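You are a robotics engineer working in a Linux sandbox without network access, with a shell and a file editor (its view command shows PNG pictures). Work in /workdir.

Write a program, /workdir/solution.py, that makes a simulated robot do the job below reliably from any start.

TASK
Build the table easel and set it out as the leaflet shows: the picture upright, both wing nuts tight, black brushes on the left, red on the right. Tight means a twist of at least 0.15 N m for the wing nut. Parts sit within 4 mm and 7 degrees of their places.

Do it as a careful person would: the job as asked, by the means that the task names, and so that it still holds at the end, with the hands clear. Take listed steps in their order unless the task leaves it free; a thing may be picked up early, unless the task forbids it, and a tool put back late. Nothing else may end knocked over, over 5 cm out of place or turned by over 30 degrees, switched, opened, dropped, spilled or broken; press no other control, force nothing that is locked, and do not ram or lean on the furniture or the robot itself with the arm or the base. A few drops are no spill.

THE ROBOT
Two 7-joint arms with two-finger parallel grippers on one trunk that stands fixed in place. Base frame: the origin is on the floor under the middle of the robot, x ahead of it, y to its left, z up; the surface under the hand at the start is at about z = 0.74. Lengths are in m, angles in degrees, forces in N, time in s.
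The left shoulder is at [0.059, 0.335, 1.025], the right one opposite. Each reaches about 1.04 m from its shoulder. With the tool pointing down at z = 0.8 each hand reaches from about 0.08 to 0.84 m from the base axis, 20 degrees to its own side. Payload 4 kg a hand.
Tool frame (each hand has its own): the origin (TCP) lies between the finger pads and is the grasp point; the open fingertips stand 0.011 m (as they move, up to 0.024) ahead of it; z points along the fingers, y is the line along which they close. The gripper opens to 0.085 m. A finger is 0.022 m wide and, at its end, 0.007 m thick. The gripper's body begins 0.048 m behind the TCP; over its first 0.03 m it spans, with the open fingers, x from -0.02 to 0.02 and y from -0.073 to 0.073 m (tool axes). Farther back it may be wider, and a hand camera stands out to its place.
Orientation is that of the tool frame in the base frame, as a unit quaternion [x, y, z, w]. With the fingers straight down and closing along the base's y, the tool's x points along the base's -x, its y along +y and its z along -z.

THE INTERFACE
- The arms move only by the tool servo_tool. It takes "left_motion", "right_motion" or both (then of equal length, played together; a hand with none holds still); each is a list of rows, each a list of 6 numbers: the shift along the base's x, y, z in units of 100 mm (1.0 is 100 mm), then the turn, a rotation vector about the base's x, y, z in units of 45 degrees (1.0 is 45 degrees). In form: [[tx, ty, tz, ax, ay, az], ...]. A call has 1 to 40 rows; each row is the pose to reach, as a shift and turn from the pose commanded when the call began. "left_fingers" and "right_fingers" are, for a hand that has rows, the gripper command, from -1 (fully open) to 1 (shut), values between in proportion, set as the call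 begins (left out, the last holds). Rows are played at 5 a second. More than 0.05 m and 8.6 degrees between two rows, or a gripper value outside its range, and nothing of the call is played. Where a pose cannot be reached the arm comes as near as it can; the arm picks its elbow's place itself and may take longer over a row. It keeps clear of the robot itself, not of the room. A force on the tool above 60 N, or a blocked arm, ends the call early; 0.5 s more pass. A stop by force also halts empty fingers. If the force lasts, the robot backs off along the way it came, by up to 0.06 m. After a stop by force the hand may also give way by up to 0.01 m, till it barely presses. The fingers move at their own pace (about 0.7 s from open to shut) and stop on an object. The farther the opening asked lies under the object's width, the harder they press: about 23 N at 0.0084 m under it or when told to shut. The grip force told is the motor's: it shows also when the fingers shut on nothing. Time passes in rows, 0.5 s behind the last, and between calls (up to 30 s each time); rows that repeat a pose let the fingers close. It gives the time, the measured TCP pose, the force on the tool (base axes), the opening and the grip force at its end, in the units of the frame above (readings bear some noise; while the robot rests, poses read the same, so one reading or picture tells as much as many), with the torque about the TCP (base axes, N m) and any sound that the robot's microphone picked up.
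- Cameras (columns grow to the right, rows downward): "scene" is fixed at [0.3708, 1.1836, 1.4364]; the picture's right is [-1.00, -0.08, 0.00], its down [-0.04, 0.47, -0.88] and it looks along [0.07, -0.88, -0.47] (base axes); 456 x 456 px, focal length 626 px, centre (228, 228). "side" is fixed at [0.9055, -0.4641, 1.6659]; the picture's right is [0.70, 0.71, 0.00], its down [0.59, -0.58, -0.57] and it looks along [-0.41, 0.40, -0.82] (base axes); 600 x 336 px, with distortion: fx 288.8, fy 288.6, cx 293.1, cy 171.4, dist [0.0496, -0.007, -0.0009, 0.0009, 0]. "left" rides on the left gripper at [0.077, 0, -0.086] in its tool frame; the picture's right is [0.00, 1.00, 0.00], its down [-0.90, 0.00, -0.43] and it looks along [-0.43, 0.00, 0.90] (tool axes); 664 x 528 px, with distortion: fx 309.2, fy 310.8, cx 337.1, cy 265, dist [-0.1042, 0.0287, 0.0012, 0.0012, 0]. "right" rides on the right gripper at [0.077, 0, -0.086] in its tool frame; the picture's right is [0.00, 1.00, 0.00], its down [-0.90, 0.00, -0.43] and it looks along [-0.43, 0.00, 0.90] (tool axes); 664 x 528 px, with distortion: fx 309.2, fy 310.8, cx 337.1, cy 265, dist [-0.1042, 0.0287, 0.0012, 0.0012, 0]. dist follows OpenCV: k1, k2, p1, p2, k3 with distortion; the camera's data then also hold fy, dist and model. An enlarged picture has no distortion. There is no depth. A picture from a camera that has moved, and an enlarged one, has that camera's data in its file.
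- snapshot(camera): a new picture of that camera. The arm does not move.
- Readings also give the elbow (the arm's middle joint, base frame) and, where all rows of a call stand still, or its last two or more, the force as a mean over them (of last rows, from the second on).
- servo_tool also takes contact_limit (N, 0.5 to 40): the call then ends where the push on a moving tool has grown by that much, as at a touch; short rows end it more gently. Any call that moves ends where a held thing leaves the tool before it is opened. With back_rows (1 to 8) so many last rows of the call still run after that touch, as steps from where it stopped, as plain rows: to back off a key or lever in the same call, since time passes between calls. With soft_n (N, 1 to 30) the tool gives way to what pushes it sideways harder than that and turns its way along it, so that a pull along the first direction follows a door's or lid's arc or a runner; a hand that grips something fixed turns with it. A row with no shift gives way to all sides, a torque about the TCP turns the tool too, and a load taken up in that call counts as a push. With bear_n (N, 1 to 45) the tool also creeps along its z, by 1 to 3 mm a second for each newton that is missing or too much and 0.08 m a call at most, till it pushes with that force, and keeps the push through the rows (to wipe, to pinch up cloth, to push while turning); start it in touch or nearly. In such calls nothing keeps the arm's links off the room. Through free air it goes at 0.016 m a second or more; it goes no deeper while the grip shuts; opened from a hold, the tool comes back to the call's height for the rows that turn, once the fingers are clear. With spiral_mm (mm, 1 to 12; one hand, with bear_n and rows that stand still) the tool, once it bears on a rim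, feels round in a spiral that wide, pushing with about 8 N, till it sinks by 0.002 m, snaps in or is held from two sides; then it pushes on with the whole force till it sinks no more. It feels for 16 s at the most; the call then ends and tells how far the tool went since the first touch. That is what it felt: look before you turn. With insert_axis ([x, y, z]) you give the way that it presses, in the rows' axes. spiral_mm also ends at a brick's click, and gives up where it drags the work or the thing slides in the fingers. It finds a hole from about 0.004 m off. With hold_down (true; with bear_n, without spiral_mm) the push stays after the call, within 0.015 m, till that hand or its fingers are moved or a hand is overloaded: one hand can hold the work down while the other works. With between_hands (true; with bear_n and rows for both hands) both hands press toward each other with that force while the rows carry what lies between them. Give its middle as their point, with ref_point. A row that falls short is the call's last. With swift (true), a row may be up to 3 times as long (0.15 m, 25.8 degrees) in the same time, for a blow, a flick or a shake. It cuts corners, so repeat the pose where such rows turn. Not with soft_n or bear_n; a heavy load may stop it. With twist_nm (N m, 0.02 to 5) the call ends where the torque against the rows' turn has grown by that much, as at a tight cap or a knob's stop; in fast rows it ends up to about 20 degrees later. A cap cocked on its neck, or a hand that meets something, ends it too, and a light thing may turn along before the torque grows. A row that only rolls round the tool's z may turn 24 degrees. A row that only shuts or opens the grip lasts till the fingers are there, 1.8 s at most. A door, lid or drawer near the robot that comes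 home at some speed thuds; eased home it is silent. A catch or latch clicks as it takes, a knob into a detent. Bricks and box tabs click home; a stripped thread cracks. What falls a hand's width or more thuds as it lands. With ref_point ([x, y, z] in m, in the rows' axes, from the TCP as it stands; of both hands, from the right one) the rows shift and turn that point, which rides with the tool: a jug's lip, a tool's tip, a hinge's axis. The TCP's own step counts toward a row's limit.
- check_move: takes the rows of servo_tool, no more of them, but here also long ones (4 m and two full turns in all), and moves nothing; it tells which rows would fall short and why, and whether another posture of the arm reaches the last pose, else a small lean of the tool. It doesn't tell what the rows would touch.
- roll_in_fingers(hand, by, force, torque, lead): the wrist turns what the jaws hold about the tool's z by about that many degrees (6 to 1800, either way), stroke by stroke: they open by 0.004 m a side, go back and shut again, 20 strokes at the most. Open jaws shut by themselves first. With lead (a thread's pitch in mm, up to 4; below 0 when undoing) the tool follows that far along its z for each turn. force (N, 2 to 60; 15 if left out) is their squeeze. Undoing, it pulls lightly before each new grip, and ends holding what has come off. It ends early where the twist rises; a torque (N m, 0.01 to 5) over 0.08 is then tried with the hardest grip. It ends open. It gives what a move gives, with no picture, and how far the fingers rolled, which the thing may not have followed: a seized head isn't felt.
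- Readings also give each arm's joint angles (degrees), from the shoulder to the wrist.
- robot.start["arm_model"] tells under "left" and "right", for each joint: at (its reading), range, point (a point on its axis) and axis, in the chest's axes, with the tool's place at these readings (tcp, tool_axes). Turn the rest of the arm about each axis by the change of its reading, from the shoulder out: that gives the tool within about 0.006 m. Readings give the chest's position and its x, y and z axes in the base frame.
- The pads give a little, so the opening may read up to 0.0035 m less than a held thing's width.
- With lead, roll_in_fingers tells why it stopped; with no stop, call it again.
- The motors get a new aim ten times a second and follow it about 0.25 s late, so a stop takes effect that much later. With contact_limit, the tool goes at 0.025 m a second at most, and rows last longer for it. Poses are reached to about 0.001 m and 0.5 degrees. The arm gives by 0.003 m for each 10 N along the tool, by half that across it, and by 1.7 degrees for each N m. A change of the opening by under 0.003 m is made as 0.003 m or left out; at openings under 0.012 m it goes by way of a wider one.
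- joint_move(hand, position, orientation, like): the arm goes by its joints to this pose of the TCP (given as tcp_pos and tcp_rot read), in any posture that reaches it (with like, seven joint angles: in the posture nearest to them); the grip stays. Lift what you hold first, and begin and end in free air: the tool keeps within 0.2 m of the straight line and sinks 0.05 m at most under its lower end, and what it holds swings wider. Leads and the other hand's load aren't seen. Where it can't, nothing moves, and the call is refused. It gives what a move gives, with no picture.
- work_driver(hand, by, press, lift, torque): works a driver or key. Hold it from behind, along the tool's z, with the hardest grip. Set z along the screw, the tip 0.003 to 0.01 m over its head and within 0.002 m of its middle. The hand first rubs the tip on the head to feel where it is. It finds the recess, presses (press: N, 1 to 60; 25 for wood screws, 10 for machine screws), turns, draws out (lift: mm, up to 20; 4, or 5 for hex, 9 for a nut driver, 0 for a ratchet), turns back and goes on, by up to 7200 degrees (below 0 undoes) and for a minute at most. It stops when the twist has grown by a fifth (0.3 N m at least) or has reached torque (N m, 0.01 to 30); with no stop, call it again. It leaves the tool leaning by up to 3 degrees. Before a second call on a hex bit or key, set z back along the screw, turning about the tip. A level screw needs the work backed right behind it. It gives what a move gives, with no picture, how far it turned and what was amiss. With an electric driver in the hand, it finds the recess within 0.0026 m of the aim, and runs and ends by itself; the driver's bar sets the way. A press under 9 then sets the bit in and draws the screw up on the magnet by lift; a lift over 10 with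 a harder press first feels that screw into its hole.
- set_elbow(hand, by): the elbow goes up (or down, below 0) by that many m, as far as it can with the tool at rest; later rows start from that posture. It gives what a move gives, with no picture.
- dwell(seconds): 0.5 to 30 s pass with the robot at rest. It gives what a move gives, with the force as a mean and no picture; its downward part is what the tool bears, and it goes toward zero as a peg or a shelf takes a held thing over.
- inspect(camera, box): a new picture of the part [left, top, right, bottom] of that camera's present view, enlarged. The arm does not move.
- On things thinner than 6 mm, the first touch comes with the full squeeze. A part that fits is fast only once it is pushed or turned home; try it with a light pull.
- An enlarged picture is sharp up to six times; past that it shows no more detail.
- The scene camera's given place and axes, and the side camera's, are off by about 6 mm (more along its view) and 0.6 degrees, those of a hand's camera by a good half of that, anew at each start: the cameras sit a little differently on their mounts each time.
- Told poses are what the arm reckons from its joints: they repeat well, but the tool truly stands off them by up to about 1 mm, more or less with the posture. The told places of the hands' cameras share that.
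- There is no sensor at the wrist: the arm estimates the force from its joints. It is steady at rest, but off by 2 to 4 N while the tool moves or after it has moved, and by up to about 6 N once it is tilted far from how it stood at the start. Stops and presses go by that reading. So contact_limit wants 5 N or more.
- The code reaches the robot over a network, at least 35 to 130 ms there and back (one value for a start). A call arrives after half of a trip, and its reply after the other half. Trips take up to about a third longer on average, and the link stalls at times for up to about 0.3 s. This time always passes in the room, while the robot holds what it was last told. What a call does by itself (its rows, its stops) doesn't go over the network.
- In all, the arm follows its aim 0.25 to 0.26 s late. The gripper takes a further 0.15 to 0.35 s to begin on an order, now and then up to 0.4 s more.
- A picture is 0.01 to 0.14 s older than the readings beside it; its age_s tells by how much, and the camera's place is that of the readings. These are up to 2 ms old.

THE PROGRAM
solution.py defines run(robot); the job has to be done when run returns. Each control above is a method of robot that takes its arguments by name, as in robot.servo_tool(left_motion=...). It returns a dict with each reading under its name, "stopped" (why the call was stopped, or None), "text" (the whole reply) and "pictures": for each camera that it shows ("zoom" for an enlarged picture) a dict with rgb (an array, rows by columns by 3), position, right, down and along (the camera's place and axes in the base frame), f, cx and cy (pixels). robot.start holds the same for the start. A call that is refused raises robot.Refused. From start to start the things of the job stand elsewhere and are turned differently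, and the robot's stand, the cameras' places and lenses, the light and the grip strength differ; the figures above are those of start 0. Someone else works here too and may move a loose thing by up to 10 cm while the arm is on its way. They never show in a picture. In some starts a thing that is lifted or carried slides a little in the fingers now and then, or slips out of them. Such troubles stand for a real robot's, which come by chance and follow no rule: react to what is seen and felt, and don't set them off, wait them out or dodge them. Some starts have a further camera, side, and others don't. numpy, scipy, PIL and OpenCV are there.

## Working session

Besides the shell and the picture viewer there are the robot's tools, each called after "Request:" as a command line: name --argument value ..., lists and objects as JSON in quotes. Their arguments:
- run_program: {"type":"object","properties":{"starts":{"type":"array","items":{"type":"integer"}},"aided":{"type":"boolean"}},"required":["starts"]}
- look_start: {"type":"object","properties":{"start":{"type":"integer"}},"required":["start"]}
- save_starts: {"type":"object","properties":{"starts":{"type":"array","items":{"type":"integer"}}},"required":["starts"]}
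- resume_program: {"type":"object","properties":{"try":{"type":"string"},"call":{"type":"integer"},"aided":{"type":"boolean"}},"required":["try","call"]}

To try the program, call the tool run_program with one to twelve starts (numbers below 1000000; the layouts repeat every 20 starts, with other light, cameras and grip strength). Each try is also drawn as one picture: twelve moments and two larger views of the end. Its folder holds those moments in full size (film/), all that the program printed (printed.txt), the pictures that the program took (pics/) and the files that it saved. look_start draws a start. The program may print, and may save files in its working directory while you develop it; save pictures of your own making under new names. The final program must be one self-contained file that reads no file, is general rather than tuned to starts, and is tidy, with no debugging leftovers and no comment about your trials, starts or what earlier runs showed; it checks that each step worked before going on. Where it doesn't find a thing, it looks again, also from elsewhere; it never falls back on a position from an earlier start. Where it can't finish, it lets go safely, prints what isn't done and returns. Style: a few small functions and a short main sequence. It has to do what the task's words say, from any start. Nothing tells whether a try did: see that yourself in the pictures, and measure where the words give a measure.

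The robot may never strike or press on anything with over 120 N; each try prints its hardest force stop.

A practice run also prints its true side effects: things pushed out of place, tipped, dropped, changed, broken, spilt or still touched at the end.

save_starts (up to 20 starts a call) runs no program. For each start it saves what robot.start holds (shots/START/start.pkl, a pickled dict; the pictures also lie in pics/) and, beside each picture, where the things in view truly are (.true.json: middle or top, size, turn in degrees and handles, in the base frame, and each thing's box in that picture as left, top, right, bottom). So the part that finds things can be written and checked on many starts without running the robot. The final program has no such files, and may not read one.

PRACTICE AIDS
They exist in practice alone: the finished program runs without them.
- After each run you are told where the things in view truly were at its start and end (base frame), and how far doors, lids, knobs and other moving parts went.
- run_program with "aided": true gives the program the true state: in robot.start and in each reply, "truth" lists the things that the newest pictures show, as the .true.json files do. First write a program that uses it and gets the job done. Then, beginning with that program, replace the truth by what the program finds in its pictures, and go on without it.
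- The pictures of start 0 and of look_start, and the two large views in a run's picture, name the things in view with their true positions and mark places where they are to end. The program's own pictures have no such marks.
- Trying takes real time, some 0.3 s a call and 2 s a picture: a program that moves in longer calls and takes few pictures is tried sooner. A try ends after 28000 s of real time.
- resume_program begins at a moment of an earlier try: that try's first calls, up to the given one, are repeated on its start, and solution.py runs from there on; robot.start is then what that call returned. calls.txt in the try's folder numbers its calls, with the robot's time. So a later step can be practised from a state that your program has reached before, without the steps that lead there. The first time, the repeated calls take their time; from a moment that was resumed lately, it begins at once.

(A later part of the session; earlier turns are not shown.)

Request:
run_program --starts '[169,176,177,178,179,180,181,182,183,184,185]' --aided false

```text
start 169: the program ran to its end; ended at 2324 s after 1408 calls; force stops 0; side effects: none; picture: runs/056_start169/film.png
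truly, at the start (base frame, m): easel base middle [0.604, 0.015, 0.77], turned -95.0 degrees; easel upright middle [0.705, 0.39, 0.859], turned -89.0 degrees; ledge peg middle [0.534, -0.215, 0.761], turned -90.0 degrees; steel washer middle [0.53, -0.315, 0.756], turned -90.0 degrees; blue water pot middle [0.438, -0.079, 0.761], turned -130.0 degrees; easel upright middle [0.706, 0.27, 0.859], turned -89.0 degrees; ledge peg middle [0.534, -0.265, 0.761], turned -90.0 degrees; steel washer middle [0.53, -0.365, 0.756], turned -90.0 degrees; blue water pot middle [0.654, -0.495, 0.761], turned -88.0 degrees; easel ledge middle [0.598, 0.329, 0.757], turned -89.0 degrees; painted landscape block middle [0.653, 0.329, 0.798], turned -89.0 degrees; easel clamp bar middle [0.533, 0.328, 0.758], turned -89.0 degrees; easel head rail middle [0.47, 0.327, 0.758], turned -89.0 degrees; four well china palette middle [0.591, -0.29, 0.754], turned -90.0 degrees; black mop paintbrush middle [0.708, -0.215, 0.83], turned -90.0 degrees; black mop paintbrush middle [0.708, -0.315, 0.83], turned -90.0 degrees
truly, at the end (base frame, m): easel base middle [0.585, 0.007, 0.77], turned -91.0 degrees; easel upright middle [0.659, -0.054, 0.875], turned -91.0 degrees; ledge peg middle [0.642, -0.053, 0.815], turned -101.0 degrees; steel washer middle [0.681, -0.054, 0.976], turned -95.0 degrees; blue water pot middle [0.525, 0.121, 0.781], turned -111.0 degrees; easel upright middle [0.661, 0.066, 0.875], turned -91.0 degrees; ledge peg middle [0.644, 0.066, 0.815], turned -101.0 degrees; steel washer middle [0.683, 0.065, 0.976], turned 28.0 degrees; blue water pot middle [0.521, -0.103, 0.781], turned -75.0 degrees; easel ledge middle [0.644, 0.006, 0.834], turned -91.0 degrees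; painted landscape block middle [0.648, 0.006, 0.891], turned -91.0 degrees; easel clamp bar middle [0.668, 0.006, 0.944], turned -91.0 degrees; easel head rail middle [0.681, 0.006, 0.97], turned -91.0 degrees; four well china palette middle [0.522, 0.009, 0.768], turned -91.0 degrees; black mop paintbrush middle [0.659, 0.134, 0.844], turned -62.0 degrees; black mop paintbrush middle [0.605, 0.135, 0.844], turned -74.0 degrees

start 176: the program ran to its end; ended at 2315 s after 1452 calls; force stops 0; side effects: none; picture: runs/056_start176/film.png
truly, at the start (base frame, m): easel base middle [0.404, -0.036, 0.77], turned -83.0 degrees; easel upright middle [0.508, 0.32, 0.859], turned -90.0 degrees; ledge peg middle [0.334, -0.265, 0.761], turned -90.0 degrees; steel washer middle [0.33, -0.365, 0.756], turned -90.0 degrees; blue water pot middle [0.553, -0.504, 0.761], turned 86.0 degrees; easel upright middle [0.508, 0.2, 0.859], turned -90.0 degrees; ledge peg middle [0.334, -0.315, 0.761], turned -90.0 degrees; steel washer middle [0.33, -0.415, 0.756], turned -90.0 degrees; blue water pot middle [0.283, -0.361, 0.767], turned -100.0 degrees; easel ledge middle [0.4, 0.26, 0.757], turned -90.0 degrees; painted landscape block middle [0.455, 0.26, 0.798], turned -90.0 degrees; easel clamp bar middle [0.335, 0.26, 0.758], turned -90.0 degrees; easel head rail middle [0.272, 0.26, 0.758], turned -90.0 degrees; four well china palette middle [0.391, -0.34, 0.754], turned -90.0 degrees; black mop paintbrush middle [0.508, -0.265, 0.83], turned -90.0 degrees; black mop paintbrush middle [0.508, -0.365, 0.83], turned -90.0 degrees
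truly, at the end (base frame, m): easel base middle [0.404, -0.035, 0.77], turned -83.0 degrees; easel upright middle [0.486, -0.085, 0.875], turned -83.0 degrees; ledge peg middle [0.454, 0.031, 0.815], turned -83.0 degrees; steel washer middle [0.508, -0.082, 0.976], turned -176.0 degrees; blue water pot middle [0.329, 0.068, 0.781], turned 93.0 degrees; easel upright middle [0.471, 0.033, 0.875], turned -83.0 degrees; ledge peg middle [0.469, -0.087, 0.815], turned -80.0 degrees; steel washer middle [0.493, 0.036, 0.976], turned -76.0 degrees; blue water pot middle [0.356, -0.154, 0.781], turned -92.0 degrees; easel ledge middle [0.463, -0.028, 0.833], turned -83.0 degrees; painted landscape block middle [0.466, -0.028, 0.891], turned -83.0 degrees; easel clamp bar middle [0.486, -0.025, 0.944], turned -83.0 degrees; easel head rail middle [0.5, -0.023, 0.97], turned -83.0 degrees; four well china palette middle [0.341, -0.043, 0.768], turned -83.0 degrees; black mop paintbrush middle [0.46, 0.101, 0.844], turned -83.0 degrees; black mop paintbrush middle [0.406, 0.094, 0.844], turned -173.0 degrees

start 177: the program ran to its end; ended at 2590 s after 1531 calls; force stops 0; side effects: none; picture: runs/056_start177/film.png
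truly, at the start (base frame, m): easel base middle [0.575, 0.006, 0.77], turned -90.0 degrees; easel upright middle [0.691, 0.365, 0.859], turned -88.0 degrees; ledge peg middle [0.534, -0.215, 0.761], turned -90.0 degrees; steel washer middle [0.53, -0.315, 0.756], turned -90.0 degrees; blue water pot middle [0.75, -0.1, 0.761], turned -166.0 degrees; easel upright middle [0.695, 0.245, 0.859], turned -88.0 degrees; ledge peg middle [0.534, -0.265, 0.761], turned -90.0 degrees; steel washer middle [0.53, -0.365, 0.756], turned -90.0 degrees; blue water pot middle [0.786, -0.334, 0.761], turned -146.0 degrees; easel ledge middle [0.585, 0.302, 0.757], turned -88.0 degrees; painted landscape block middle [0.64, 0.304, 0.798], turned -88.0 degrees; easel clamp bar middle [0.926, 0.293, 0.747], turned -74.0 degrees; easel head rail middle [0.457, 0.299, 0.758], turned -88.0 degrees; four well china palette middle [0.591, -0.29, 0.754], turned -90.0 degrees; black mop paintbrush middle [0.708, -0.215, 0.83], turned -90.0 degrees; black mop paintbrush middle [0.708, -0.315, 0.83], turned -90.0 degrees
truly, at the end (base frame, m): easel base middle [0.54, 0.002, 0.77], turned -88.0 degrees; easel upright middle [0.617, -0.056, 0.875], turned -88.0 degrees; ledge peg middle [0.596, 0.063, 0.815], turned -95.0 degrees; steel washer middle [0.635, 0.064, 0.976], turned -98.0 degrees; blue water pot middle [0.475, 0.112, 0.781], turned -163.0 degrees; easel upright middle [0.613, 0.063, 0.875], turned -88.0 degrees; ledge peg middle [0.599, -0.057, 0.815], turned -94.0 degrees; steel washer middle [0.639, -0.055, 0.976], turned -118.0 degrees; blue water pot middle [0.481, -0.112, 0.781], turned -149.0 degrees; easel ledge middle [0.599, 0.003, 0.833], turned -88.0 degrees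; painted landscape block middle [0.603, 0.008, 0.891], turned -88.0 degrees; easel clamp bar middle [0.623, 0.004, 0.944], turned -88.0 degrees; easel head rail middle [0.636, 0.004, 0.97], turned -88.0 degrees; four well china palette middle [0.476, 0.0, 0.768], turned -88.0 degrees; black mop paintbrush middle [0.608, 0.132, 0.844], turned -59.0 degrees; black mop paintbrush middle [0.554, 0.13, 0.844], turned -59.0 degrees
Stopped: the picture has shifted under the clamp bar. Not done: picture

start 178: the program ran to its end; ended at 4107 s after 2443 calls; force stops 0; side effects: none; picture: runs/056_start178/film.png
truly, at the start (base frame, m): easel base middle [0.566, -0.037, 0.77], turned -85.0 degrees; easel upright middle [0.646, 0.333, 0.859], turned -92.0 degrees; ledge peg middle [0.458, -0.27, 0.761], turned -90.0 degrees; steel washer middle [0.453, -0.37, 0.756], turned -90.0 degrees; blue water pot middle [0.77, -0.377, 0.761], turned -39.0 degrees; easel upright middle [0.643, 0.213, 0.859], turned -92.0 degrees; ledge peg middle [0.457, -0.32, 0.761], turned -90.0 degrees; steel washer middle [0.453, -0.42, 0.756], turned -90.0 degrees; blue water pot middle [0.719, -0.269, 0.761], turned 110.0 degrees; easel ledge middle [0.537, 0.276, 0.757], turned -92.0 degrees; painted landscape block middle [0.592, 0.275, 0.798], turned -92.0 degrees; easel clamp bar middle [0.472, 0.278, 0.758], turned -92.0 degrees; easel head rail middle [0.409, 0.28, 0.758], turned -92.0 degrees; four well china palette middle [0.514, -0.346, 0.754], turned -90.0 degrees; black mop paintbrush middle [0.632, -0.271, 0.83], turned -90.0 degrees; black mop paintbrush middle [0.631, -0.371, 0.83], turned -90.0 degrees
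truly, at the end (base frame, m): easel base middle [0.529, -0.04, 0.77], turned -83.0 degrees; easel upright middle [0.611, -0.089, 0.875], turned -83.0 degrees; ledge peg middle [0.579, 0.027, 0.815], turned -88.0 degrees; steel washer middle [0.618, 0.033, 0.976], turned -135.0 degrees; blue water pot middle [0.77, -0.377, 0.761], turned -39.0 degrees; easel upright middle [0.596, 0.03, 0.875], turned -83.0 degrees; ledge peg middle [0.594, -0.092, 0.815], turned -88.0 degrees; steel washer middle [0.615, -0.017, 0.761], turned -79.0 degrees; blue water pot middle [0.719, -0.269, 0.761], turned 110.0 degrees; easel ledge middle [0.588, -0.032, 0.833], turned -83.0 degrees; painted landscape block middle [0.592, -0.031, 0.891], turned -83.0 degrees; easel clamp bar middle [0.612, -0.028, 0.944], turned -83.0 degrees; easel head rail middle [0.625, -0.026, 0.97], turned -83.0 degrees; four well china palette middle [0.514, -0.346, 0.754], turned -90.0 degrees; black mop paintbrush middle [0.632, -0.271, 0.83], turned -90.0 degrees; black mop paintbrush middle [0.631, -0.371, 0.83], turned -90.0 degrees
Stopped: the washer was not found. Not done: washer, nut, nut, palette, pot, pot, brush, brush, brush, brush

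start 179: the program ran to its end; ended at 2295 s after 1364 calls; force stops 0; side effects: none; picture: runs/056_start179/film.png
truly, at the start (base frame, m): easel base middle [0.419, -0.047, 0.77], turned -84.0 degrees; easel upright middle [0.495, 0.335, 0.859], turned -86.0 degrees; ledge peg middle [0.334, -0.265, 0.761], turned -90.0 degrees; steel washer middle [0.33, -0.365, 0.756], turned -90.0 degrees; blue water pot middle [0.583, -0.424, 0.761], turned 115.0 degrees; easel upright middle [0.503, 0.216, 0.859], turned -86.0 degrees; ledge peg middle [0.334, -0.315, 0.761], turned -90.0 degrees; steel washer middle [0.33, -0.415, 0.756], turned -90.0 degrees; blue water pot middle [0.592, -0.272, 0.761], turned -24.0 degrees; easel ledge middle [0.391, 0.267, 0.757], turned -86.0 degrees; painted landscape block middle [0.446, 0.272, 0.798], turned -86.0 degrees; easel clamp bar middle [0.327, 0.263, 0.758], turned -86.0 degrees; easel head rail middle [0.264, 0.258, 0.758], turned -86.0 degrees; four well china palette middle [0.391, -0.34, 0.754], turned -90.0 degrees; black mop paintbrush middle [0.508, -0.265, 0.83], turned -90.0 degrees; black mop paintbrush middle [0.508, -0.365, 0.83], turned -90.0 degrees
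truly, at the end (base frame, m): easel base middle [0.419, -0.047, 0.77], turned -84.0 degrees; easel upright middle [0.5, -0.098, 0.875], turned -84.0 degrees; ledge peg middle [0.47, 0.019, 0.815], turned -84.0 degrees; steel washer middle [0.522, -0.096, 0.976], turned -109.0 degrees; blue water pot middle [0.369, -0.164, 0.781], turned 107.0 degrees; easel upright middle [0.487, 0.02, 0.875], turned -84.0 degrees; ledge peg middle [0.483, -0.1, 0.815], turned -81.0 degrees; steel washer middle [0.509, 0.022, 0.976], turned -83.0 degrees; blue water pot middle [0.346, 0.058, 0.781], turned -33.0 degrees; easel ledge middle [0.478, -0.041, 0.833], turned -84.0 degrees; painted landscape block middle [0.482, -0.04, 0.891], turned -84.0 degrees; easel clamp bar middle [0.502, -0.038, 0.944], turned -84.0 degrees; easel head rail middle [0.515, -0.037, 0.97], turned -84.0 degrees; four well china palette middle [0.356, -0.055, 0.768], turned -84.0 degrees; black mop paintbrush middle [0.477, 0.087, 0.844], turned -84.0 degrees; black mop paintbrush middle [0.423, 0.082, 0.844], turned 6.0 degrees

start 180: the program ran to its end; ended at 3101 s after 1957 calls; force stops 0; side effects: none; picture: runs/056_start180/film.png
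truly, at the start (base frame, m): easel base middle [0.531, 0.049, 0.77], turned -86.0 degrees; easel upright middle [0.656, 0.425, 0.859], turned -89.0 degrees; ledge peg middle [0.484, -0.165, 0.761], turned -90.0 degrees; steel washer middle [0.48, -0.265, 0.756], turned -90.0 degrees; blue water pot middle [0.358, -0.309, 0.761], turned 43.0 degrees; easel upright middle [0.657, 0.305, 0.859], turned -89.0 degrees; ledge peg middle [0.484, -0.215, 0.761], turned -90.0 degrees; steel washer middle [0.48, -0.315, 0.756], turned -90.0 degrees; blue water pot middle [0.731, -0.359, 0.761], turned 106.0 degrees; easel ledge middle [0.549, 0.364, 0.757], turned -89.0 degrees; painted landscape block middle [0.604, 0.364, 0.798], turned -89.0 degrees; easel clamp bar middle [0.484, 0.363, 0.758], turned -89.0 degrees; easel head rail middle [0.421, 0.362, 0.758], turned -89.0 degrees; four well china palette middle [0.541, -0.24, 0.754], turned -90.0 degrees; black mop paintbrush middle [0.658, -0.165, 0.83], turned -90.0 degrees; black mop paintbrush middle [0.658, -0.265, 0.83], turned -90.0 degrees
truly, at the end (base frame, m): easel base middle [0.534, 0.047, 0.77], turned -85.0 degrees; easel upright middle [0.614, -0.005, 0.875], turned -85.0 degrees; ledge peg middle [0.586, 0.112, 0.815], turned -89.0 degrees; steel washer middle [0.636, -0.003, 0.976], turned -113.0 degrees; blue water pot middle [0.483, -0.07, 0.781], turned 33.0 degrees; easel upright middle [0.603, 0.114, 0.875], turned -85.0 degrees; ledge peg middle [0.597, -0.007, 0.815], turned -90.0 degrees; steel washer middle [0.625, 0.116, 0.976], turned -114.0 degrees; blue water pot middle [0.462, 0.153, 0.781], turned 127.0 degrees; easel ledge middle [0.593, 0.053, 0.833], turned -85.0 degrees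; painted landscape block middle [0.596, 0.053, 0.891], turned -85.0 degrees; easel clamp bar middle [0.616, 0.056, 0.944], turned -85.0 degrees; easel head rail middle [0.629, 0.056, 0.97], turned -85.0 degrees; four well china palette middle [0.47, 0.041, 0.768], turned -84.0 degrees; black mop paintbrush middle [0.594, 0.181, 0.844], turned -55.0 degrees; black mop paintbrush middle [0.54, 0.176, 0.844], turned -59.0 degrees

start 181: the program ran to its end; ended at 2393 s after 1525 calls; force stops 0; side effects: none; picture: runs/056_start181/film.png
truly, at the start (base frame, m): easel base middle [0.499, 0.053, 0.77], turned -84.0 degrees; easel upright middle [0.585, 0.43, 0.859], turned -86.0 degrees; ledge peg middle [0.438, -0.167, 0.761], turned -91.0 degrees; steel washer middle [0.433, -0.267, 0.756], turned -91.0 degrees; blue water pot middle [0.492, -0.468, 0.761], turned 73.0 degrees; easel upright middle [0.593, 0.31, 0.859], turned -86.0 degrees; ledge peg middle [0.438, -0.217, 0.761], turned -91.0 degrees; steel washer middle [0.433, -0.317, 0.756], turned -91.0 degrees; blue water pot middle [0.687, -0.4, 0.761], turned -116.0 degrees; easel ledge middle [0.481, 0.362, 0.757], turned -86.0 degrees; painted landscape block middle [0.536, 0.366, 0.798], turned -86.0 degrees; easel clamp bar middle [0.771, 0.382, 0.747], turned 99.0 degrees; easel head rail middle [0.353, 0.353, 0.758], turned -86.0 degrees; four well china palette middle [0.495, -0.242, 0.754], turned -91.0 degrees; black mop paintbrush middle [0.612, -0.168, 0.83], turned -91.0 degrees; black mop paintbrush middle [0.611, -0.268, 0.83], turned -91.0 degrees
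truly, at the end (base frame, m): easel base middle [0.499, 0.054, 0.77], turned -84.0 degrees; easel upright middle [0.579, 0.002, 0.875], turned -85.0 degrees; ledge peg middle [0.551, 0.119, 0.815], turned -97.0 degrees; steel washer middle [0.59, 0.122, 0.976], turned -114.0 degrees; blue water pot middle [0.427, 0.158, 0.781], turned 79.0 degrees; easel upright middle [0.568, 0.12, 0.875], turned -84.0 degrees; ledge peg middle [0.562, 0.0, 0.815], turned -91.0 degrees; steel washer middle [0.601, 0.003, 0.976], turned 129.0 degrees; blue water pot middle [0.448, -0.064, 0.781], turned -126.0 degrees; easel ledge middle [0.558, 0.059, 0.833], turned -84.0 degrees; painted landscape block middle [0.562, 0.059, 0.891], turned -84.0 degrees; easel clamp bar middle [0.582, 0.062, 0.944], turned -84.0 degrees; easel head rail middle [0.594, 0.063, 0.97], turned -85.0 degrees; four well china palette middle [0.435, 0.048, 0.768], turned -85.0 degrees; black mop paintbrush middle [0.558, 0.188, 0.844], turned -50.0 degrees; black mop paintbrush middle [0.504, 0.183, 0.844], turned -51.0 degrees

start 182: the program ran to its end; ended at 2519 s after 1654 calls; force stops 0; side effects: none; picture: runs/056_start182/film.png
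truly, at the start (base frame, m): easel base middle [0.61, -0.09, 0.77], turned -89.0 degrees; easel upright middle [0.695, 0.259, 0.859], turned -91.0 degrees; ledge peg middle [0.534, -0.315, 0.761], turned -90.0 degrees; steel washer middle [0.53, -0.415, 0.756], turned -90.0 degrees; blue water pot middle [0.794, -0.44, 0.761], turned 78.0 degrees; easel upright middle [0.693, 0.139, 0.859], turned -91.0 degrees; ledge peg middle [0.534, -0.365, 0.761], turned -90.0 degrees; steel washer middle [0.53, -0.465, 0.756], turned -90.0 degrees; blue water pot middle [0.412, -0.382, 0.761], turned -49.0 degrees; easel ledge middle [0.586, 0.201, 0.757], turned -91.0 degrees; painted landscape block middle [0.641, 0.2, 0.798], turned -91.0 degrees; easel clamp bar middle [0.521, 0.202, 0.758], turned -91.0 degrees; easel head rail middle [0.458, 0.203, 0.758], turned -91.0 degrees; four well china palette middle [0.591, -0.39, 0.754], turned -90.0 degrees; black mop paintbrush middle [0.708, -0.315, 0.83], turned -90.0 degrees; black mop paintbrush middle [0.708, -0.415, 0.83], turned -90.0 degrees
truly, at the end (base frame, m): easel base middle [0.573, -0.095, 0.77], turned -88.0 degrees; easel upright middle [0.65, -0.152, 0.875], turned -88.0 degrees; ledge peg middle [0.633, -0.153, 0.815], turned -93.0 degrees; blue water pot middle [0.516, -0.209, 0.781], turned 77.0 degrees; easel upright middle [0.645, -0.032, 0.875], turned -88.0 degrees; ledge peg middle [0.628, -0.033, 0.815], turned -97.0 degrees; steel washer middle [0.667, -0.032, 0.976], turned -82.0 degrees; blue water pot middle [0.507, 0.015, 0.781], turned -62.0 degrees; easel ledge middle [0.632, -0.093, 0.833], turned -88.0 degrees; painted landscape block middle [0.636, -0.093, 0.891], turned -88.0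 degrees; easel clamp bar middle [0.656, -0.092, 0.944], turned -88.0 degrees; easel head rail middle [0.669, -0.091, 0.97], turned -88.0 degrees; four well china palette middle [0.509, -0.097, 0.768], turned -87.0 degrees; black mop paintbrush middle [0.639, 0.036, 0.844], turned -88.0 degrees; black mop paintbrush middle [0.586, 0.034, 0.844], turned -89.0 degrees; red sable paintbrush middle [0.65, -0.22, 0.84], turned -28.0 degrees

start 183: the program ran to its end; ended at 2284 s after 1365 calls; force stops 0; side effects: none; picture: runs/056_start183/film.png
truly, at the start (base frame, m): easel base middle [0.477, -0.024, 0.77], turned -89.0 degrees; easel upright middle [0.556, 0.352, 0.859], turned -88.0 degrees; ledge peg middle [0.373, -0.301, 0.761], turned -85.0 degrees; steel washer middle [0.378, -0.401, 0.756], turned -85.0 degrees; blue water pot middle [0.646, -0.299, 0.761], turned 161.0 degrees; easel upright middle [0.56, 0.232, 0.859], turned -88.0 degrees; ledge peg middle [0.378, -0.351, 0.761], turned -85.0 degrees; steel washer middle [0.383, -0.451, 0.756], turned -85.0 degrees; blue water pot middle [0.279, -0.163, 0.761], turned -103.0 degrees; easel ledge middle [0.45, 0.289, 0.757], turned -88.0 degrees; painted landscape block middle [0.505, 0.291, 0.798], turned -88.0 degrees; easel clamp bar middle [0.385, 0.287, 0.758], turned -88.0 degrees; easel head rail middle [0.322, 0.285, 0.758], turned -88.0 degrees; four well china palette middle [0.437, -0.371, 0.754], turned -85.0 degrees; black mop paintbrush middle [0.547, -0.286, 0.83], turned -85.0 degrees; black mop paintbrush middle [0.556, -0.385, 0.83], turned -85.0 degrees
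truly, at the end (base frame, m): easel base middle [0.481, -0.021, 0.77], turned -91.0 degrees; easel upright middle [0.557, 0.038, 0.875], turned -91.0 degrees; ledge peg middle [0.538, -0.081, 0.815], turned -88.0 degrees; steel washer middle [0.577, -0.082, 0.976], turned -84.0 degrees; blue water pot middle [0.417, -0.132, 0.781], turned 161.0 degrees; easel upright middle [0.555, -0.082, 0.875], turned -91.0 degrees; ledge peg middle [0.539, 0.038, 0.815], turned -80.0 degrees; steel washer middle [0.579, 0.037, 0.976], turned -92.0 degrees; blue water pot middle [0.421, 0.092, 0.781], turned -104.0 degrees; easel ledge middle [0.54, -0.022, 0.833], turned -91.0 degrees; painted landscape block middle [0.544, -0.023, 0.891], turned -91.0 degrees; easel clamp bar middle [0.564, -0.022, 0.944], turned -91.0 degrees; easel head rail middle [0.577, -0.023, 0.97], turned -91.0 degrees; four well china palette middle [0.417, -0.02, 0.768], turned -91.0 degrees; black mop paintbrush middle [0.554, 0.106, 0.844], turned -59.0 degrees; black mop paintbrush middle [0.5, 0.106, 0.844], turned 0.0 degrees

start 184: the program ran to its end; ended at 2361 s after 1434 calls; force stops 0; side effects: none; picture: runs/056_start184/film.png
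truly, at the start (base frame, m): easel base middle [0.505, -0.09, 0.77], turned -90.0 degrees; easel upright middle [0.601, 0.254, 0.859], turned -92.0 degrees; ledge peg middle [0.43, -0.335, 0.761], turned -89.0 degrees; steel washer middle [0.428, -0.435, 0.756], turned -89.0 degrees; blue water pot middle [0.676, -0.208, 0.761], turned -85.0 degrees; easel upright middle [0.597, 0.134, 0.859], turned -92.0 degrees; ledge peg middle [0.431, -0.385, 0.761], turned -89.0 degrees; steel washer middle [0.429, -0.485, 0.756], turned -89.0 degrees; blue water pot middle [0.352, -0.19, 0.761], turned -117.0 degrees; easel ledge middle [0.491, 0.197, 0.757], turned -92.0 degrees; painted landscape block middle [0.546, 0.195, 0.798], turned -92.0 degrees; easel clamp bar middle [0.426, 0.199, 0.758], turned -92.0 degrees; easel head rail middle [0.363, 0.2, 0.758], turned -92.0 degrees; four well china palette middle [0.489, -0.409, 0.754], turned -89.0 degrees; black mop paintbrush middle [0.604, -0.332, 0.83], turned -89.0 degrees; black mop paintbrush middle [0.606, -0.432, 0.83], turned -89.0 degrees
truly, at the end (base frame, m): easel base middle [0.508, -0.092, 0.77], turned -89.0 degrees; easel upright middle [0.584, -0.15, 0.875], turned -89.0 degrees; ledge peg middle [0.567, -0.151, 0.815], turned -89.0 degrees; steel washer middle [0.603, -0.03, 0.976], turned -120.0 degrees; blue water pot middle [0.448, -0.205, 0.781], turned -100.0 degrees; easel upright middle [0.581, -0.03, 0.875], turned -89.0 degrees; ledge peg middle [0.564, -0.031, 0.815], turned -92.0 degrees; steel washer middle [0.606, -0.149, 0.976], turned -117.0 degrees; blue water pot middle [0.444, 0.019, 0.781], turned -145.0 degrees; easel ledge middle [0.567, -0.091, 0.833], turned -89.0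 degrees; painted landscape block middle [0.571, -0.09, 0.891], turned -89.0 degrees; easel clamp bar middle [0.591, -0.09, 0.944], turned -89.0 degrees; easel head rail middle [0.604, -0.089, 0.97], turned -89.0 degrees; four well china palette middle [0.444, -0.092, 0.768], turned -89.0 degrees; black mop paintbrush middle [0.577, 0.038, 0.844], turned -89.0 degrees; black mop paintbrush middle [0.523, 0.036, 0.844], turned 1.0 degrees

start 185: the program ran to its end; ended at 2789 s after 1582 calls; force stops 1, the hardest at 60 N; side effects: none; picture: runs/056_start185/film.png
truly, at the start (base frame, m): easel base middle [0.461, -0.004, 0.77], turned -91.0 degrees; easel upright middle [0.563, 0.368, 0.859], turned -87.0 degrees; ledge peg middle [0.384, -0.215, 0.761], turned -90.0 degrees; steel washer middle [0.38, -0.315, 0.756], turned -90.0 degrees; blue water pot middle [0.628, -0.307, 0.761], turned 36.0 degrees; easel upright middle [0.569, 0.248, 0.859], turned -87.0 degrees; ledge peg middle [0.384, -0.265, 0.761], turned -90.0 degrees; steel washer middle [0.38, -0.365, 0.756], turned -90.0 degrees; blue water pot middle [0.477, -0.543, 0.761], turned 23.0 degrees; easel ledge middle [0.458, 0.302, 0.757], turned -87.0 degrees; painted landscape block middle [0.513, 0.305, 0.798], turned -87.0 degrees; easel clamp bar middle [0.733, 0.119, 0.747], turned 57.0 degrees; easel head rail middle [0.33, 0.295, 0.758], turned -87.0 degrees; four well china palette middle [0.441, -0.29, 0.754], turned -90.0 degrees; black mop paintbrush middle [0.558, -0.215, 0.83], turned -90.0 degrees; black mop paintbrush middle [0.558, -0.315, 0.83], turned -90.0 degrees
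truly, at the end (base frame, m): easel base middle [0.464, -0.003, 0.77], turned -92.0 degrees; easel upright middle [0.536, -0.065, 0.875], turned -92.0 degrees; ledge peg middle [0.524, 0.055, 0.815], turned -92.0 degrees; steel washer middle [0.563, 0.053, 0.976], turned -3.0 degrees; blue water pot middle [0.398, -0.112, 0.781], turned 35.0 degrees; easel upright middle [0.541, 0.054, 0.875], turned -92.0 degrees; ledge peg middle [0.519, -0.064, 0.815], turned -102.0 degrees; steel washer middle [0.558, -0.066, 0.976], turned 21.0 degrees; blue water pot middle [0.407, 0.112, 0.781], turned 21.0 degrees; easel ledge middle [0.523, -0.005, 0.833], turned -92.0 degrees; painted landscape block middle [0.527, -0.006, 0.891], turned -92.0 degrees; easel clamp bar middle [0.547, -0.006, 0.944], turned -92.0 degrees; easel head rail middle [0.56, -0.006, 0.97], turned -92.0 degrees; four well china palette middle [0.4, 0.0, 0.768], turned -93.0 degrees; black mop paintbrush middle [0.541, 0.123, 0.844], turned -63.0 degrees; black mop paintbrush middle [0.486, 0.125, 0.844], turned -92.0 degrees
```

```bash
cd /workdir; sed -n 1,50p dev/k_job.py; sed -n 135,225p dev/k_job.py; for s in 177 178 185; do wc -l runs/056_start$s/calls.txt; ls runs/056_start$s/pics | wc -l; done; head -3 runs/056_start177/calls.txt | cut -c1-250; grep -n -i "force\b.*stop\|stopped" runs/056_start185/calls.txt | head -5 | cut -c1-200; cat dev/pics.py
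```

```text
# ----------------------------------------------------------------------------------------------
# The job
# ----------------------------------------------------------------------------------------------
PATIENCE = 45       # how many moves a step may take
FAR = 0.545         # with the base farther ahead than this, the arms barely reach down on the wing nuts

# The leaflet's steps: the kind of part, its colour, and its seat in the base's frame.
STEPS = [
    ('upright', None, FOOT @ at(0, -60)), ('upright', None, FOOT @ at(0, 60)),
    ('peg', None, FOOT @ at(-9, 60, 50)), ('peg', None, FOOT @ at(-9, -60, 50)),
    ('ledge', None, FOOT @ at(-7, 0, 57)), ('picture', None, FOOT @ at(-15.5, 0, 73)),
    ('clamp bar', None, FOOT @ at(-7, 0, 178)), ('head rail', None, FOOT @ at(0, 0, 205)),
    ('washer', None, FOOT @ at(0, 60, 215)), ('washer', None, FOOT @ at(0, -60, 215)),
    ('nut', None, FOOT @ at(0, 60, 217)), ('nut', None, FOOT @ at(0, -60, 217)),
    ('palette', None, at(-64.2, 0, 18.4)), ('pot', None, at(-62.2, 112.2, 18.4)), ('pot', None, at(-62.2, -112.2, 18.4)),
    ('brush', 'black', at(72, 128.2, 18.4)), ('brush', 'black', at(18, 128.2, 18.4)),
    ('brush', 'red', at(72, -128.2, 18.4)), ('brush', 'red', at(18, -128.2, 18.4)),
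]


def bring_within_reach(bench):
    """Draws a base that stands far off nearer, for the sake of the wing nuts. The job can go on without."""
    if bench.base.pose[0, 3] > FAR:
        with contextlib.suppress(Trouble):
            draw_near(bench)
        free_hands(bench)


def loose_parts(bench, kind, colour):
    """The parts of that kind that are still to be built in. If none is known, one is searched for."""
    parts = [part for part in bench.all(kind) if part.seat is None and part.colour == colour]
    if not parts:
        near = bench.all('small tray')[0] if kind in LOOSE else bench.base
        parts = [Part(kind, find(bench, kind, place_of(near.pose), bench.strays))]
        parts[0].colour = colour
        bench.add(parts[0])
    return parts


def refind(bench, part, seat):
    """Looks for a part that slipped or has been moved: in its seat, where it lay, and then round where it was last."""
    last, part.fast = part.middle, False
    bench.parts.append(part)
    if seat is not None:
        home = seat_of(bench, seat)
        if np.linalg.norm(np.cross(place_of(part.pose) - place_of(home), home[:3, :3] @ HANDLING[part.kind].way)) < 0.012:
            part.pose, part.seat = home @ at(z=4 * (part.kind == 'nut')), seat
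            if part.kind == 'washer':


def free_hands(bench):
    """After a trouble: draws the hands back from whatever they are near."""
    for hand in bench.hands.values():
        hand.pose = hand.felt
        if hand.gap_finder()(hand.pose) < ROOM - 5 * MM:
            if hand.load:
                hand.go(moved(hand.pose, 0.015 * Z), step=0.005, contact_limit=12)
            else:
                hand.fingers(max(hand.opening, 0.024))
                hand.back_off(0.04)


def untangle(bench):
    """Parks the hands in whichever order works, at the last through strained postures too."""
    for bearable, hand in itertools.product((BEARABLE, 2 * BEARABLE, np.inf), bench.hands.values()):
        hand.bearable = bearable
        try:
            with contextlib.suppress(Cramped):
                hand.park()
        finally:
            hand.bearable = BEARABLE


def is_done(bench, seat):
    return bool(bench.seated(seat)) and bench.seated(seat).fast


def do_step(bench, kind, colour, seat):
    """Works on one of the leaflet's steps till it is done."""
    troubles, shaken = [], False
    for _ in range(PATIENCE):
        if is_done(bench, seat):
            return
        try:
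            if shaken:
                shaken = False
                free_hands(bench)
                if isinstance(troubles[-1], Cramped):
                    untangle(bench)
            advance(bench, kind, colour, seat)
        except Trouble as trouble:
            trace('TROUBLE', kind, trouble)
            troubles, shaken = troubles + [trouble], True
            if sum(isinstance(other, Missing) for other in troubles) > 2:
                raise
            if isinstance(trouble, Lost) and trouble.part in bench.parts:
                bench.parts.remove(trouble.part)
                bench.lost.append(trouble.part)
            checkpoint(bench, 'trouble')
    raise troubles[-1] if troubles else Trouble(f'the {kind} could not be brought to its seat')


def look_over(bench):
    """Checks once more the parts that merely stand in their seats, and puts back any that has left it."""
    for kind, colour, seat in sorted(STEPS, key=lambda step: step[2][1, 3]):
        if kind in ('palette', 'pot', 'brush'):
            bench.seated(seat).fast = False
            do_step(bench, kind, colour, seat)
    picture = bench.all('picture')[0]
    seat, seen = picture.seat, is_at_seat(bench, picture)
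    picture.seat, picture.fast = seat, seen and abs((inv(seat_of(bench, seat)) @ picture.pose)[1, 3]) < 4 * MM
    if not picture.fast:
        raise Trouble('the picture has shifted under the clamp bar')


def stand_clear(hand):
    """Sets down what the hand may still hold, and takes it away from the work."""
    bench = hand.bench
    for _ in range(3):
        try:
            free_hands(bench)
            if hand.load:
                lowered = Goal(moved(hand.load.pose, (TABLE - corners_of(hand.load.boxes)[:, 2].min()) * Z))
                goal = plan(bench, hand.load, rest_goals(bench, hand.load), hand)[3] or plan_release(bench, hand)[3]
                set_down(hand, goal or lowered)
            return hand.park()
        except Trouble as trouble:
            print(f'The {hand.side} hand: {trouble}.')
            with contextlib.suppress(Trouble):
                untangle(bench)


def run(robot):
    bench = Bench(robot)
    try:
        find_kit(bench)
        bring_within_reach(bench)
        for step in STEPS:
            do_step(bench, *step)
1531 runs/056_start177/calls.txt
644
2443 runs/056_start178/calls.txt
1304
1582 runs/056_start185/calls.txt
654
1 2.5 s joint_move
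2 4.9 s joint_move
3 5.9 s servo_tool
# pics.py run cols width first last step : plain pictures of a run by index in time order
import sys,glob,cv2,numpy as np
fs=sorted(glob.glob('/workdir/runs/%s/pics/*.png'%sys.argv[1]),key=lambda f:int(f.split('/')[-1].split('_')[0]))
cols,w=int(sys.argv[2]),int(sys.argv[3]); num=lambda f:int(f.split('/')[-1].split('_')[0])
fs=[f for f in fs if int(sys.argv[4])<=num(f)<=int(sys.argv[5])][::int(sys.argv[6])]
h=w*528//664; M=np.zeros((h*((len(fs)+cols-1)//cols),w*cols,3),np.uint8)
for i,f in enumerate(fs):
    im=cv2.resize(cv2.imread(f),(w,h),interpolation=cv2.INTER_AREA); cv2.putText(im,f.split('/')[-1][:-4],(2,13),0,.45,(0,255,255)); M[i//cols*h:i//cols*h+h,i%cols*w:i%cols*w+w]=im
cv2.imwrite('/tmp/a.png',M); print(len(fs))
```

View /workdir/runs/056_start177/film.png

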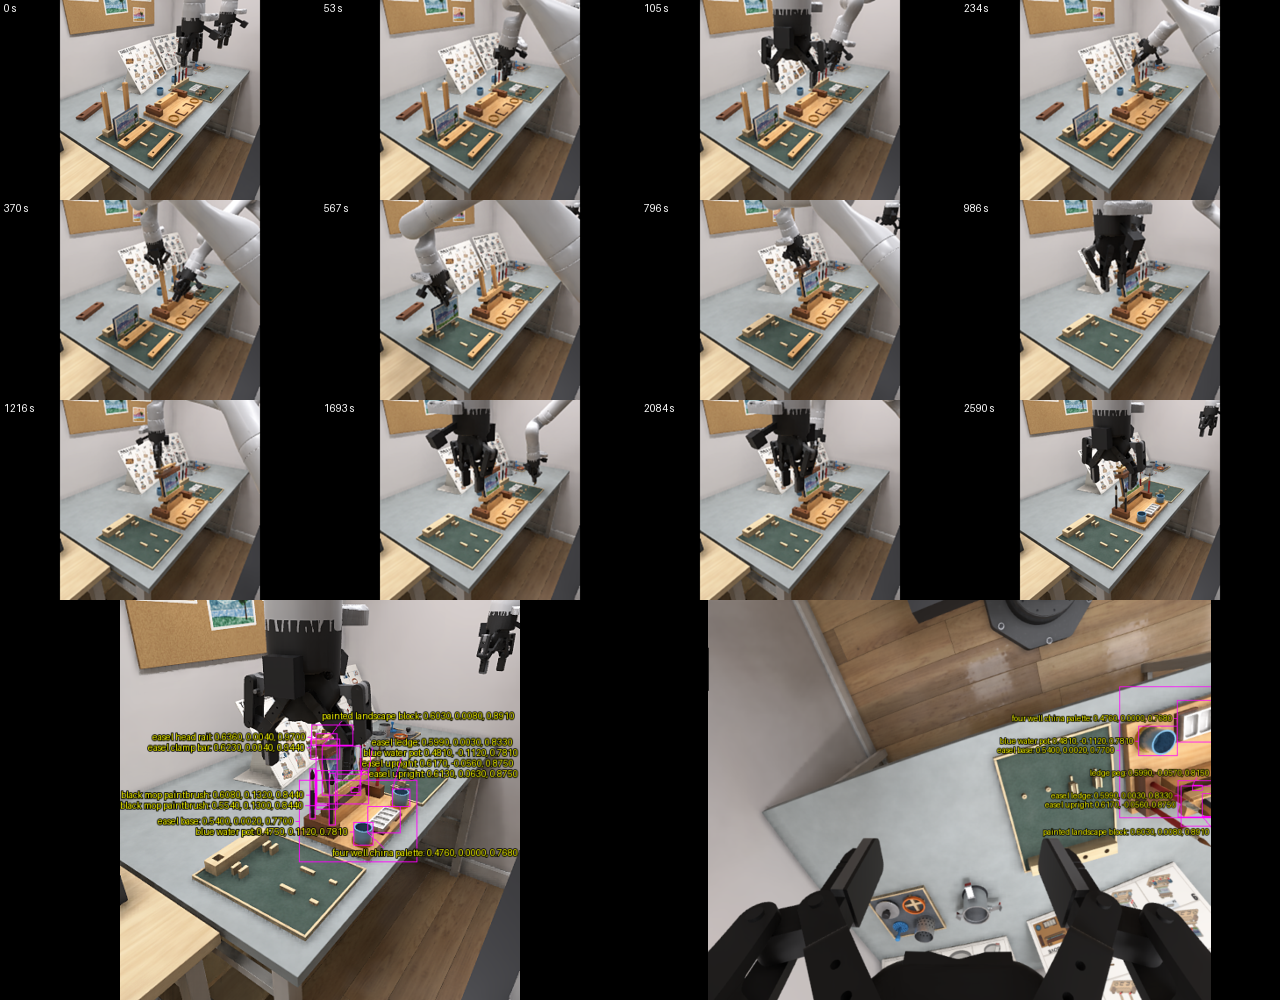

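View /workdir/runs/056_start178/film.png

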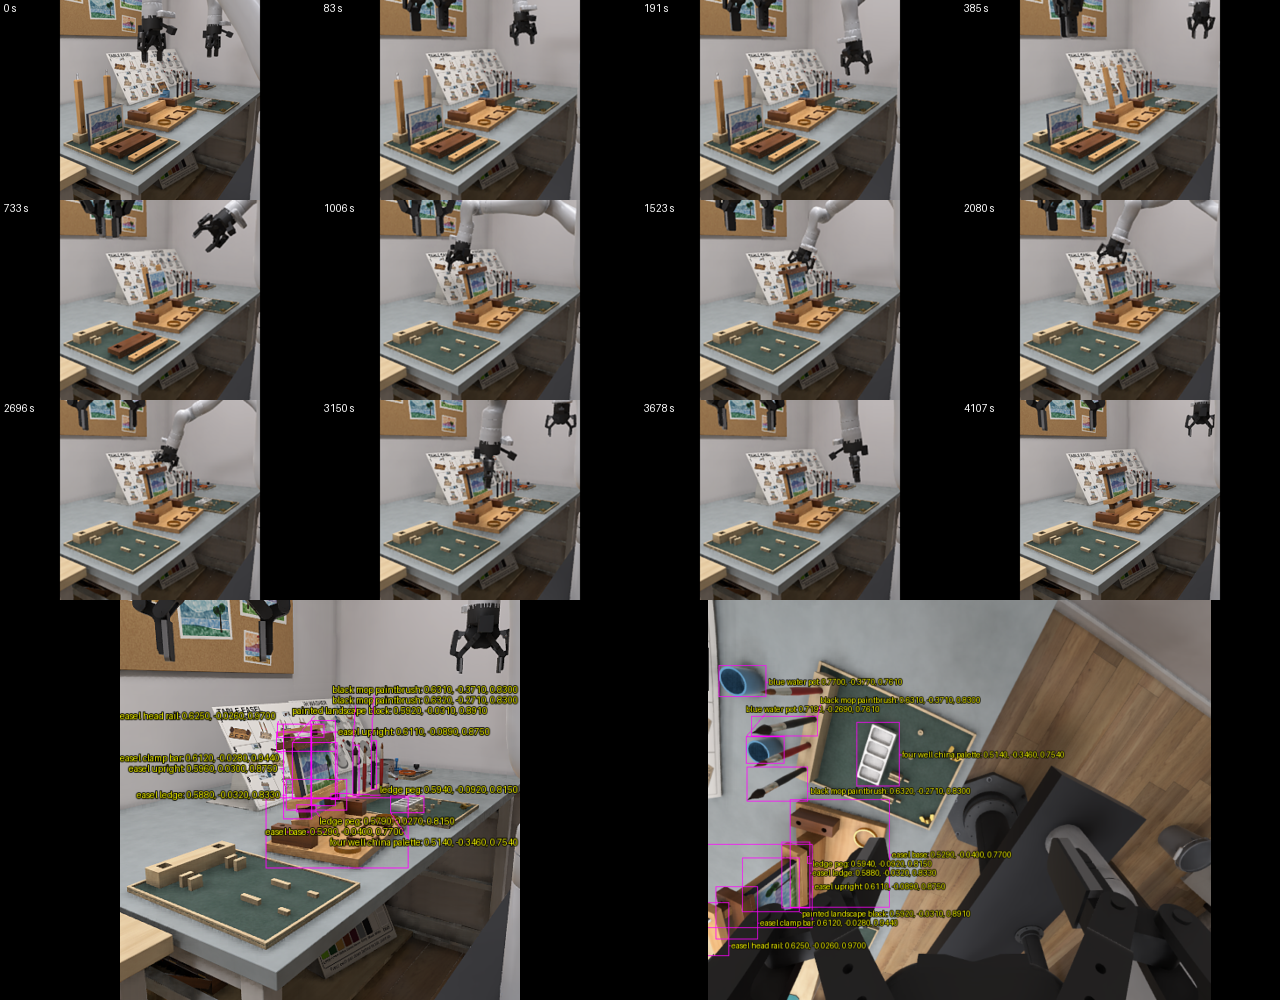

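```bash
cd /workdir; awk '$2>540 && $2<1000' runs/056_start177/calls.txt | grep -v "servo_tool$" | awk '{printf "%s:%d:%s ", $1,$2,substr($4,1,5)}' | cut -c1-2500; echo; ls runs/056_start177/pics | grep png | sort -n | sed -n '1,3p'; sed -n 120,150p dev/h_seeing.py; sed -n 166,215p dev/h_seeing.py; sed -n 205,260p dev/i_handling.py;  sed -n 325,372p dev/i_handling.py; grep -n "^def is_near" -A5 dev/*.py
```

```text
347:542:inspe 349:546:inspe 353:552:snaps 356:557:inspe 363:567:inspe 365:571:inspe 366:572:snaps 369:574:snaps 371:576:inspe 372:576:inspe 379:587:inspe 386:598:inspe 389:604:inspe 392:610:inspe 393:613:joint 394:616:joint 395:619:joint 396:622:joint 399:624:inspe 408:662:inspe 411:666:inspe 421:680:inspe 423:685:inspe 424:685:snaps 427:688:snaps 429:690:inspe 430:690:inspe 438:704:inspe 443:713:inspe 451:725:inspe 454:732:joint 455:734:joint 458:736:snaps 461:741:snaps 463:743:inspe 464:743:inspe 471:755:inspe 475:763:inspe 481:773:inspe 484:776:snaps 486:778:inspe 487:778:inspe 495:792:inspe 503:806:inspe 510:817:inspe 514:823:snaps 517:828:snaps 519:830:inspe 520:830:inspe 527:842:inspe 532:851:inspe 537:860:inspe 539:862:inspe 543:868:snaps 546:875:inspe 551:882:inspe 553:886:inspe 554:886:snaps 557:889:snaps 559:891:inspe 560:891:inspe 565:900:inspe 567:902:inspe 571:908:snaps 573:915:joint 574:917:joint 575:920:joint 580:926:inspe 587:935:inspe 589:940:inspe 590:940:snaps 593:943:snaps 595:945:inspe 596:945:inspe 609:967:snaps 612:974:inspe 617:982:inspe 619:986:inspe 620:986:snaps 623:989:snaps 625:990:inspe 626:990:inspe 

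000_left.png
000_right.png
000_scene.png
    uprights = [part for part in bench.all('upright') if part.seat is not None and part.seat[1, 3] * seat[1, 3] > -1e-4]
    if not is_on_uprights(seat):
        return bench.base.pose @ seat
    tops = [carry(part.pose, 0.2 * Z) for part in sorted(uprights, key=lambda part: part.seat[1, 3])]
    up = unit(sum(part.pose[:3, 2] for part in uprights))
    ahead = unit(np.cross(tops[1] - tops[0] if len(tops) == 2 else bench.base.pose[:3, 1], up))
    rack = shift(*np.mean([place_of(part.pose) for part in uprights], axis=0))
    rack[:3, :3] = np.c_[ahead, np.cross(up, ahead), up]
    return rack @ shift(y=-np.mean([part.seat[1, 3] for part in uprights])) @ inv(FOOT) @ seat


def view_of(bench, part, unlike=None):
    """A close view of where the part is thought to be."""
    hand, corners = nearest_hand(bench, part.middle), corners_of(part.boxes)
    leans = (45, 30, 55, 10) if part.kind == 'picture' and part.seat is not None or is_racked(part) else LOOK_LEANS
    return hand.go_and_look(part.middle, 0.27 + np.ptp(corners, axis=0).max() / 2, leans=leans, unlike=unlike,
                            points=np.r_[corners, around(shift(*part.middle), 0.07)])


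def is_near(pose, other):
    distance, angle = apart(pose, other)
    return distance < 2.6 * MM and angle < 4


def plainly_sits(bench, part, view):
    """Tells whether one view leaves no doubt that the part is in its seat."""
    see_easel(bench, view)
    pose, support = refine([view], part.shape, part.pose, np.full(6, 1.5), screens=bench.screens(part))
    trace('seated', part.kind, inv(part.pose) @ pose, support)
    return support > 0.78 and is_near(pose, part.pose)



def look_across(hand, holder):
    """Has a free hand look at what the holder cannot see: the face of the picture, or the uprights under a slat."""
    with contextlib.suppress(Trouble):
        hand.fingers(FULL_OPENING)
        view = hand.go_and_look(carry(hand.bench.base.pose @ FOOT, 0.17 * Z), 0.33, leans=(45, 55, 30, 65))
        if holder.load.kind == 'picture':
            see_held(holder, view)
            holder.taken = holder.hold
        else:
            see_easel(hand.bench, view)
    hand.park()


def lying_on(bench, tray):
    """The loose parts that were last at rest on the tray."""
    above = tray.boxes[:1] @ np.diag([1, 1, 30, 1])
    return [part for part in bench.parts if part.kind in RESTS and part.seat is None
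            and distance_to(above, place_of(part.lay)[None])[0] < MM]


def follow_tray(bench, part):
    """Looks for the tray that the part lay on, if any, and takes along all that lies on it. Tells whether it had shifted."""
    for tray in [tray for tray in bench.parts if tray.kind in PACKED and part in lying_on(bench, tray)]:
        part.pose, group = part.lay, [tray, *lying_on(bench, tray)]
        view = nearest_hand(bench, tray.middle).go_and_look(place_of(tray.pose), 0.42)
        pose, support = fit_tray(view, shape_of(group, tray.pose), tray.pose,
                                 grid((102, 3), (102, 3), None, None, None, (20, 2)), 2.5)
        trace('tray', inv(tray.pose) @ pose, support)
        change, (distance, angle) = pose @ inv(tray.pose), apart(pose, tray.pose)
        if support > 0.4 and (distance > 3 * MM or angle > 1.2):
            for other in group:
                other.pose = other.lay = change @ other.lay
            return True
    return False


def find_easel(hand):
    """Looks at the whole easel, and searches for it if it has been moved."""
    bench, base = hand.bench, hand.bench.base
    view = hand.go_and_look(carry(base.pose, (0, 0, 0.05)), 0.42)
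    if see_easel(bench, view) < 0.5:
        guess = search([view], base.shape, base.pose, grid((110, 4), (110, 4), None, None, None, (30, 3)), 4)[0]
        change = locate([view], base.shape, guess, 6, 3)[0] @ inv(base.pose)
        for part in bench.built:
            part.pose = change @ part.pose
        if see_easel(bench, view) < 0.4:
            raise Trouble('the easel is not to be seen')


def has_entered(hand, goal):
    """Tries the mouth of the seat with the load."""
    if hand.load.kind == 'peg':
        left = shove(hand, goal.short(13 * MM) @ inv(hand.hold), goal.way, 18)
        see_held(hand)
        return left < 3 * MM and way_left(hand, goal) < 18 * MM
    inside = max(goal.depth - 11 * MM, goal.drop)
    feed(hand, goal, inside, 0.7 * MM, 6)
    if hand.load.kind not in ON_STUD:
        see_held(hand)
    return way_left(hand, goal) < inside + 2.5 * MM and apart(goal.pose, hand.load.pose)[1] < 2.5


def enter(hand, seat, turned):
    """Gets the load into the mouth of its seat, pecking round where it should be if need be. Gives its goal."""
    for count, peck in enumerate(PECKS):
        if count % 6 == {'picture': 1, 'ledge': 3, 'clamp bar': 3, 'head rail': 3}.get(hand.load.kind):
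            look_across(hand.other, hand)
        if count % 3 == 0:
            seen = line_up(hand, seat, turned)
            if hand.load.kind in ON_STUD:
                feel_stud(hand, seen)
            aside = unit(np.cross(seen.way, place_of(seen.short(seen.depth)) - place_of(hand.felt @ CAMERA)))
        goal = copy.copy(seen)
        goal.pose = moved(seen.pose, peck @ [np.cross(aside, seen.way), aside] * MM)
        hand.aim(goal.short(goal.depth + 3 * MM) @ inv(hand.hold))
        trace('peck', count)
        if has_entered(hand, goal):
            return goal
        hand.go(moved(hand.felt, (way_left(hand, goal) - goal.depth - 4 * MM) * goal.way), step=0.003)
        if hand.load.kind in ON_STUD:
            see_held(hand)
    raise Trouble(f'the {hand.load.kind} did not enter its seat')


def slide_home(hand, goal):
    """Takes a load that has entered its seat the rest of the way, a piece at a time, and keeps it straight."""
    for _ in range(7):
        if way_left(hand, goal) < goal.drop + 7 * MM:
            return feed(hand, goal, goal.drop or -3 * MM, 0.7 * MM, 5)
        feed(hand, goal, max(way_left(hand, goal) - 0.045, goal.drop + 4 * MM), 3 * MM, 8)
        see_held(hand)
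    raise Trouble(f'the {hand.load.kind} stuck on its way')


def press_peg_home(hand, seat):
    """Pushes on the peg's head with the leading edge of the shut fingertips, till it meets the upright."""
    home = seat_of(hand.bench, seat)
    way, slant = home[:3, 0], shift(*carry(home, -0.016 * X) - place_of(hand.pose)) @ hand.pose
    pushing = slant @ at(11, 0, -finger_tip(0) + 1)
    hand.go(moved(hand.pose, -0.02 * way), step=0.008)
    hand.go(moved(pushing, -0.027 * way), step=0.008)
    hand.fingers(0)
    for limit in (25, 38):
def put_in(hand, seat, turned):
    """Takes the load to its seat and leaves it there. If that does not work, it draws the load back."""
    bench, part, how = hand.bench, hand.load, HANDLING[hand.load.kind]
    hand.misses += 0.25
    bring(hand, how.goal(seat_of(bench, seat), turned))
    if see_easel(bench, hand.look_past_load()) < 0.4:
        find_easel(hand)
        bring(hand, how.goal(seat_of(bench, seat), turned))
    goal = how.goal(seat_of(bench, seat), turned)
    hand.go(placing(goal, hand.grip)[0], step=0.015)
    checkpoint(hand.bench, 'hover ' + part.kind)
    try:
        if part.kind == 'nut':
            start_thread(hand, enter(hand, seat, turned))
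        elif part.kind == 'peg':
            seat_peg(hand, seat, turned)
        else:
            slide_home(hand, enter(hand, seat, turned))
            hand.let_go()
    except Trouble:
        hand.misses += 0.75
        if hand.load:
            back = max(0, goal.depth + goal.hover - way_left(hand, goal))
            hand.go(moved(hand.felt, -back * goal.way), step=0.004, contact_limit=15)
        raise
    hand.back_off(0.04)
    part.seat = seat
    if part.kind != 'nut':
        part.pose = seat_of(bench, seat) @ (np.eye(4) if part.kind == 'picture' else turned)


def set_down(hand, goal):
    """Leaves the load at a free place."""
    part = hand.load
    bring(hand, goal)
    hand.go(placing(goal, hand.grip)[0], step=0.015)
    feed(hand, goal, 0, 2 * MM, 5)
    hand.let_go()
    hand.back_off(0.04)
    part.pose = part.lay = goal.pose if goal.turned is None else goal.turned
    part.failed = []
dev/h_seeing.py:139:def is_near(pose, other):
dev/h_seeing.py-140-    distance, angle = apart(pose, other)
dev/h_seeing.py-141-    return distance < 2.6 * MM and angle < 4
dev/h_seeing.py-142-
dev/h_seeing.py-143-
dev/h_seeing.py-144-def plainly_sits(bench, part, view):
```

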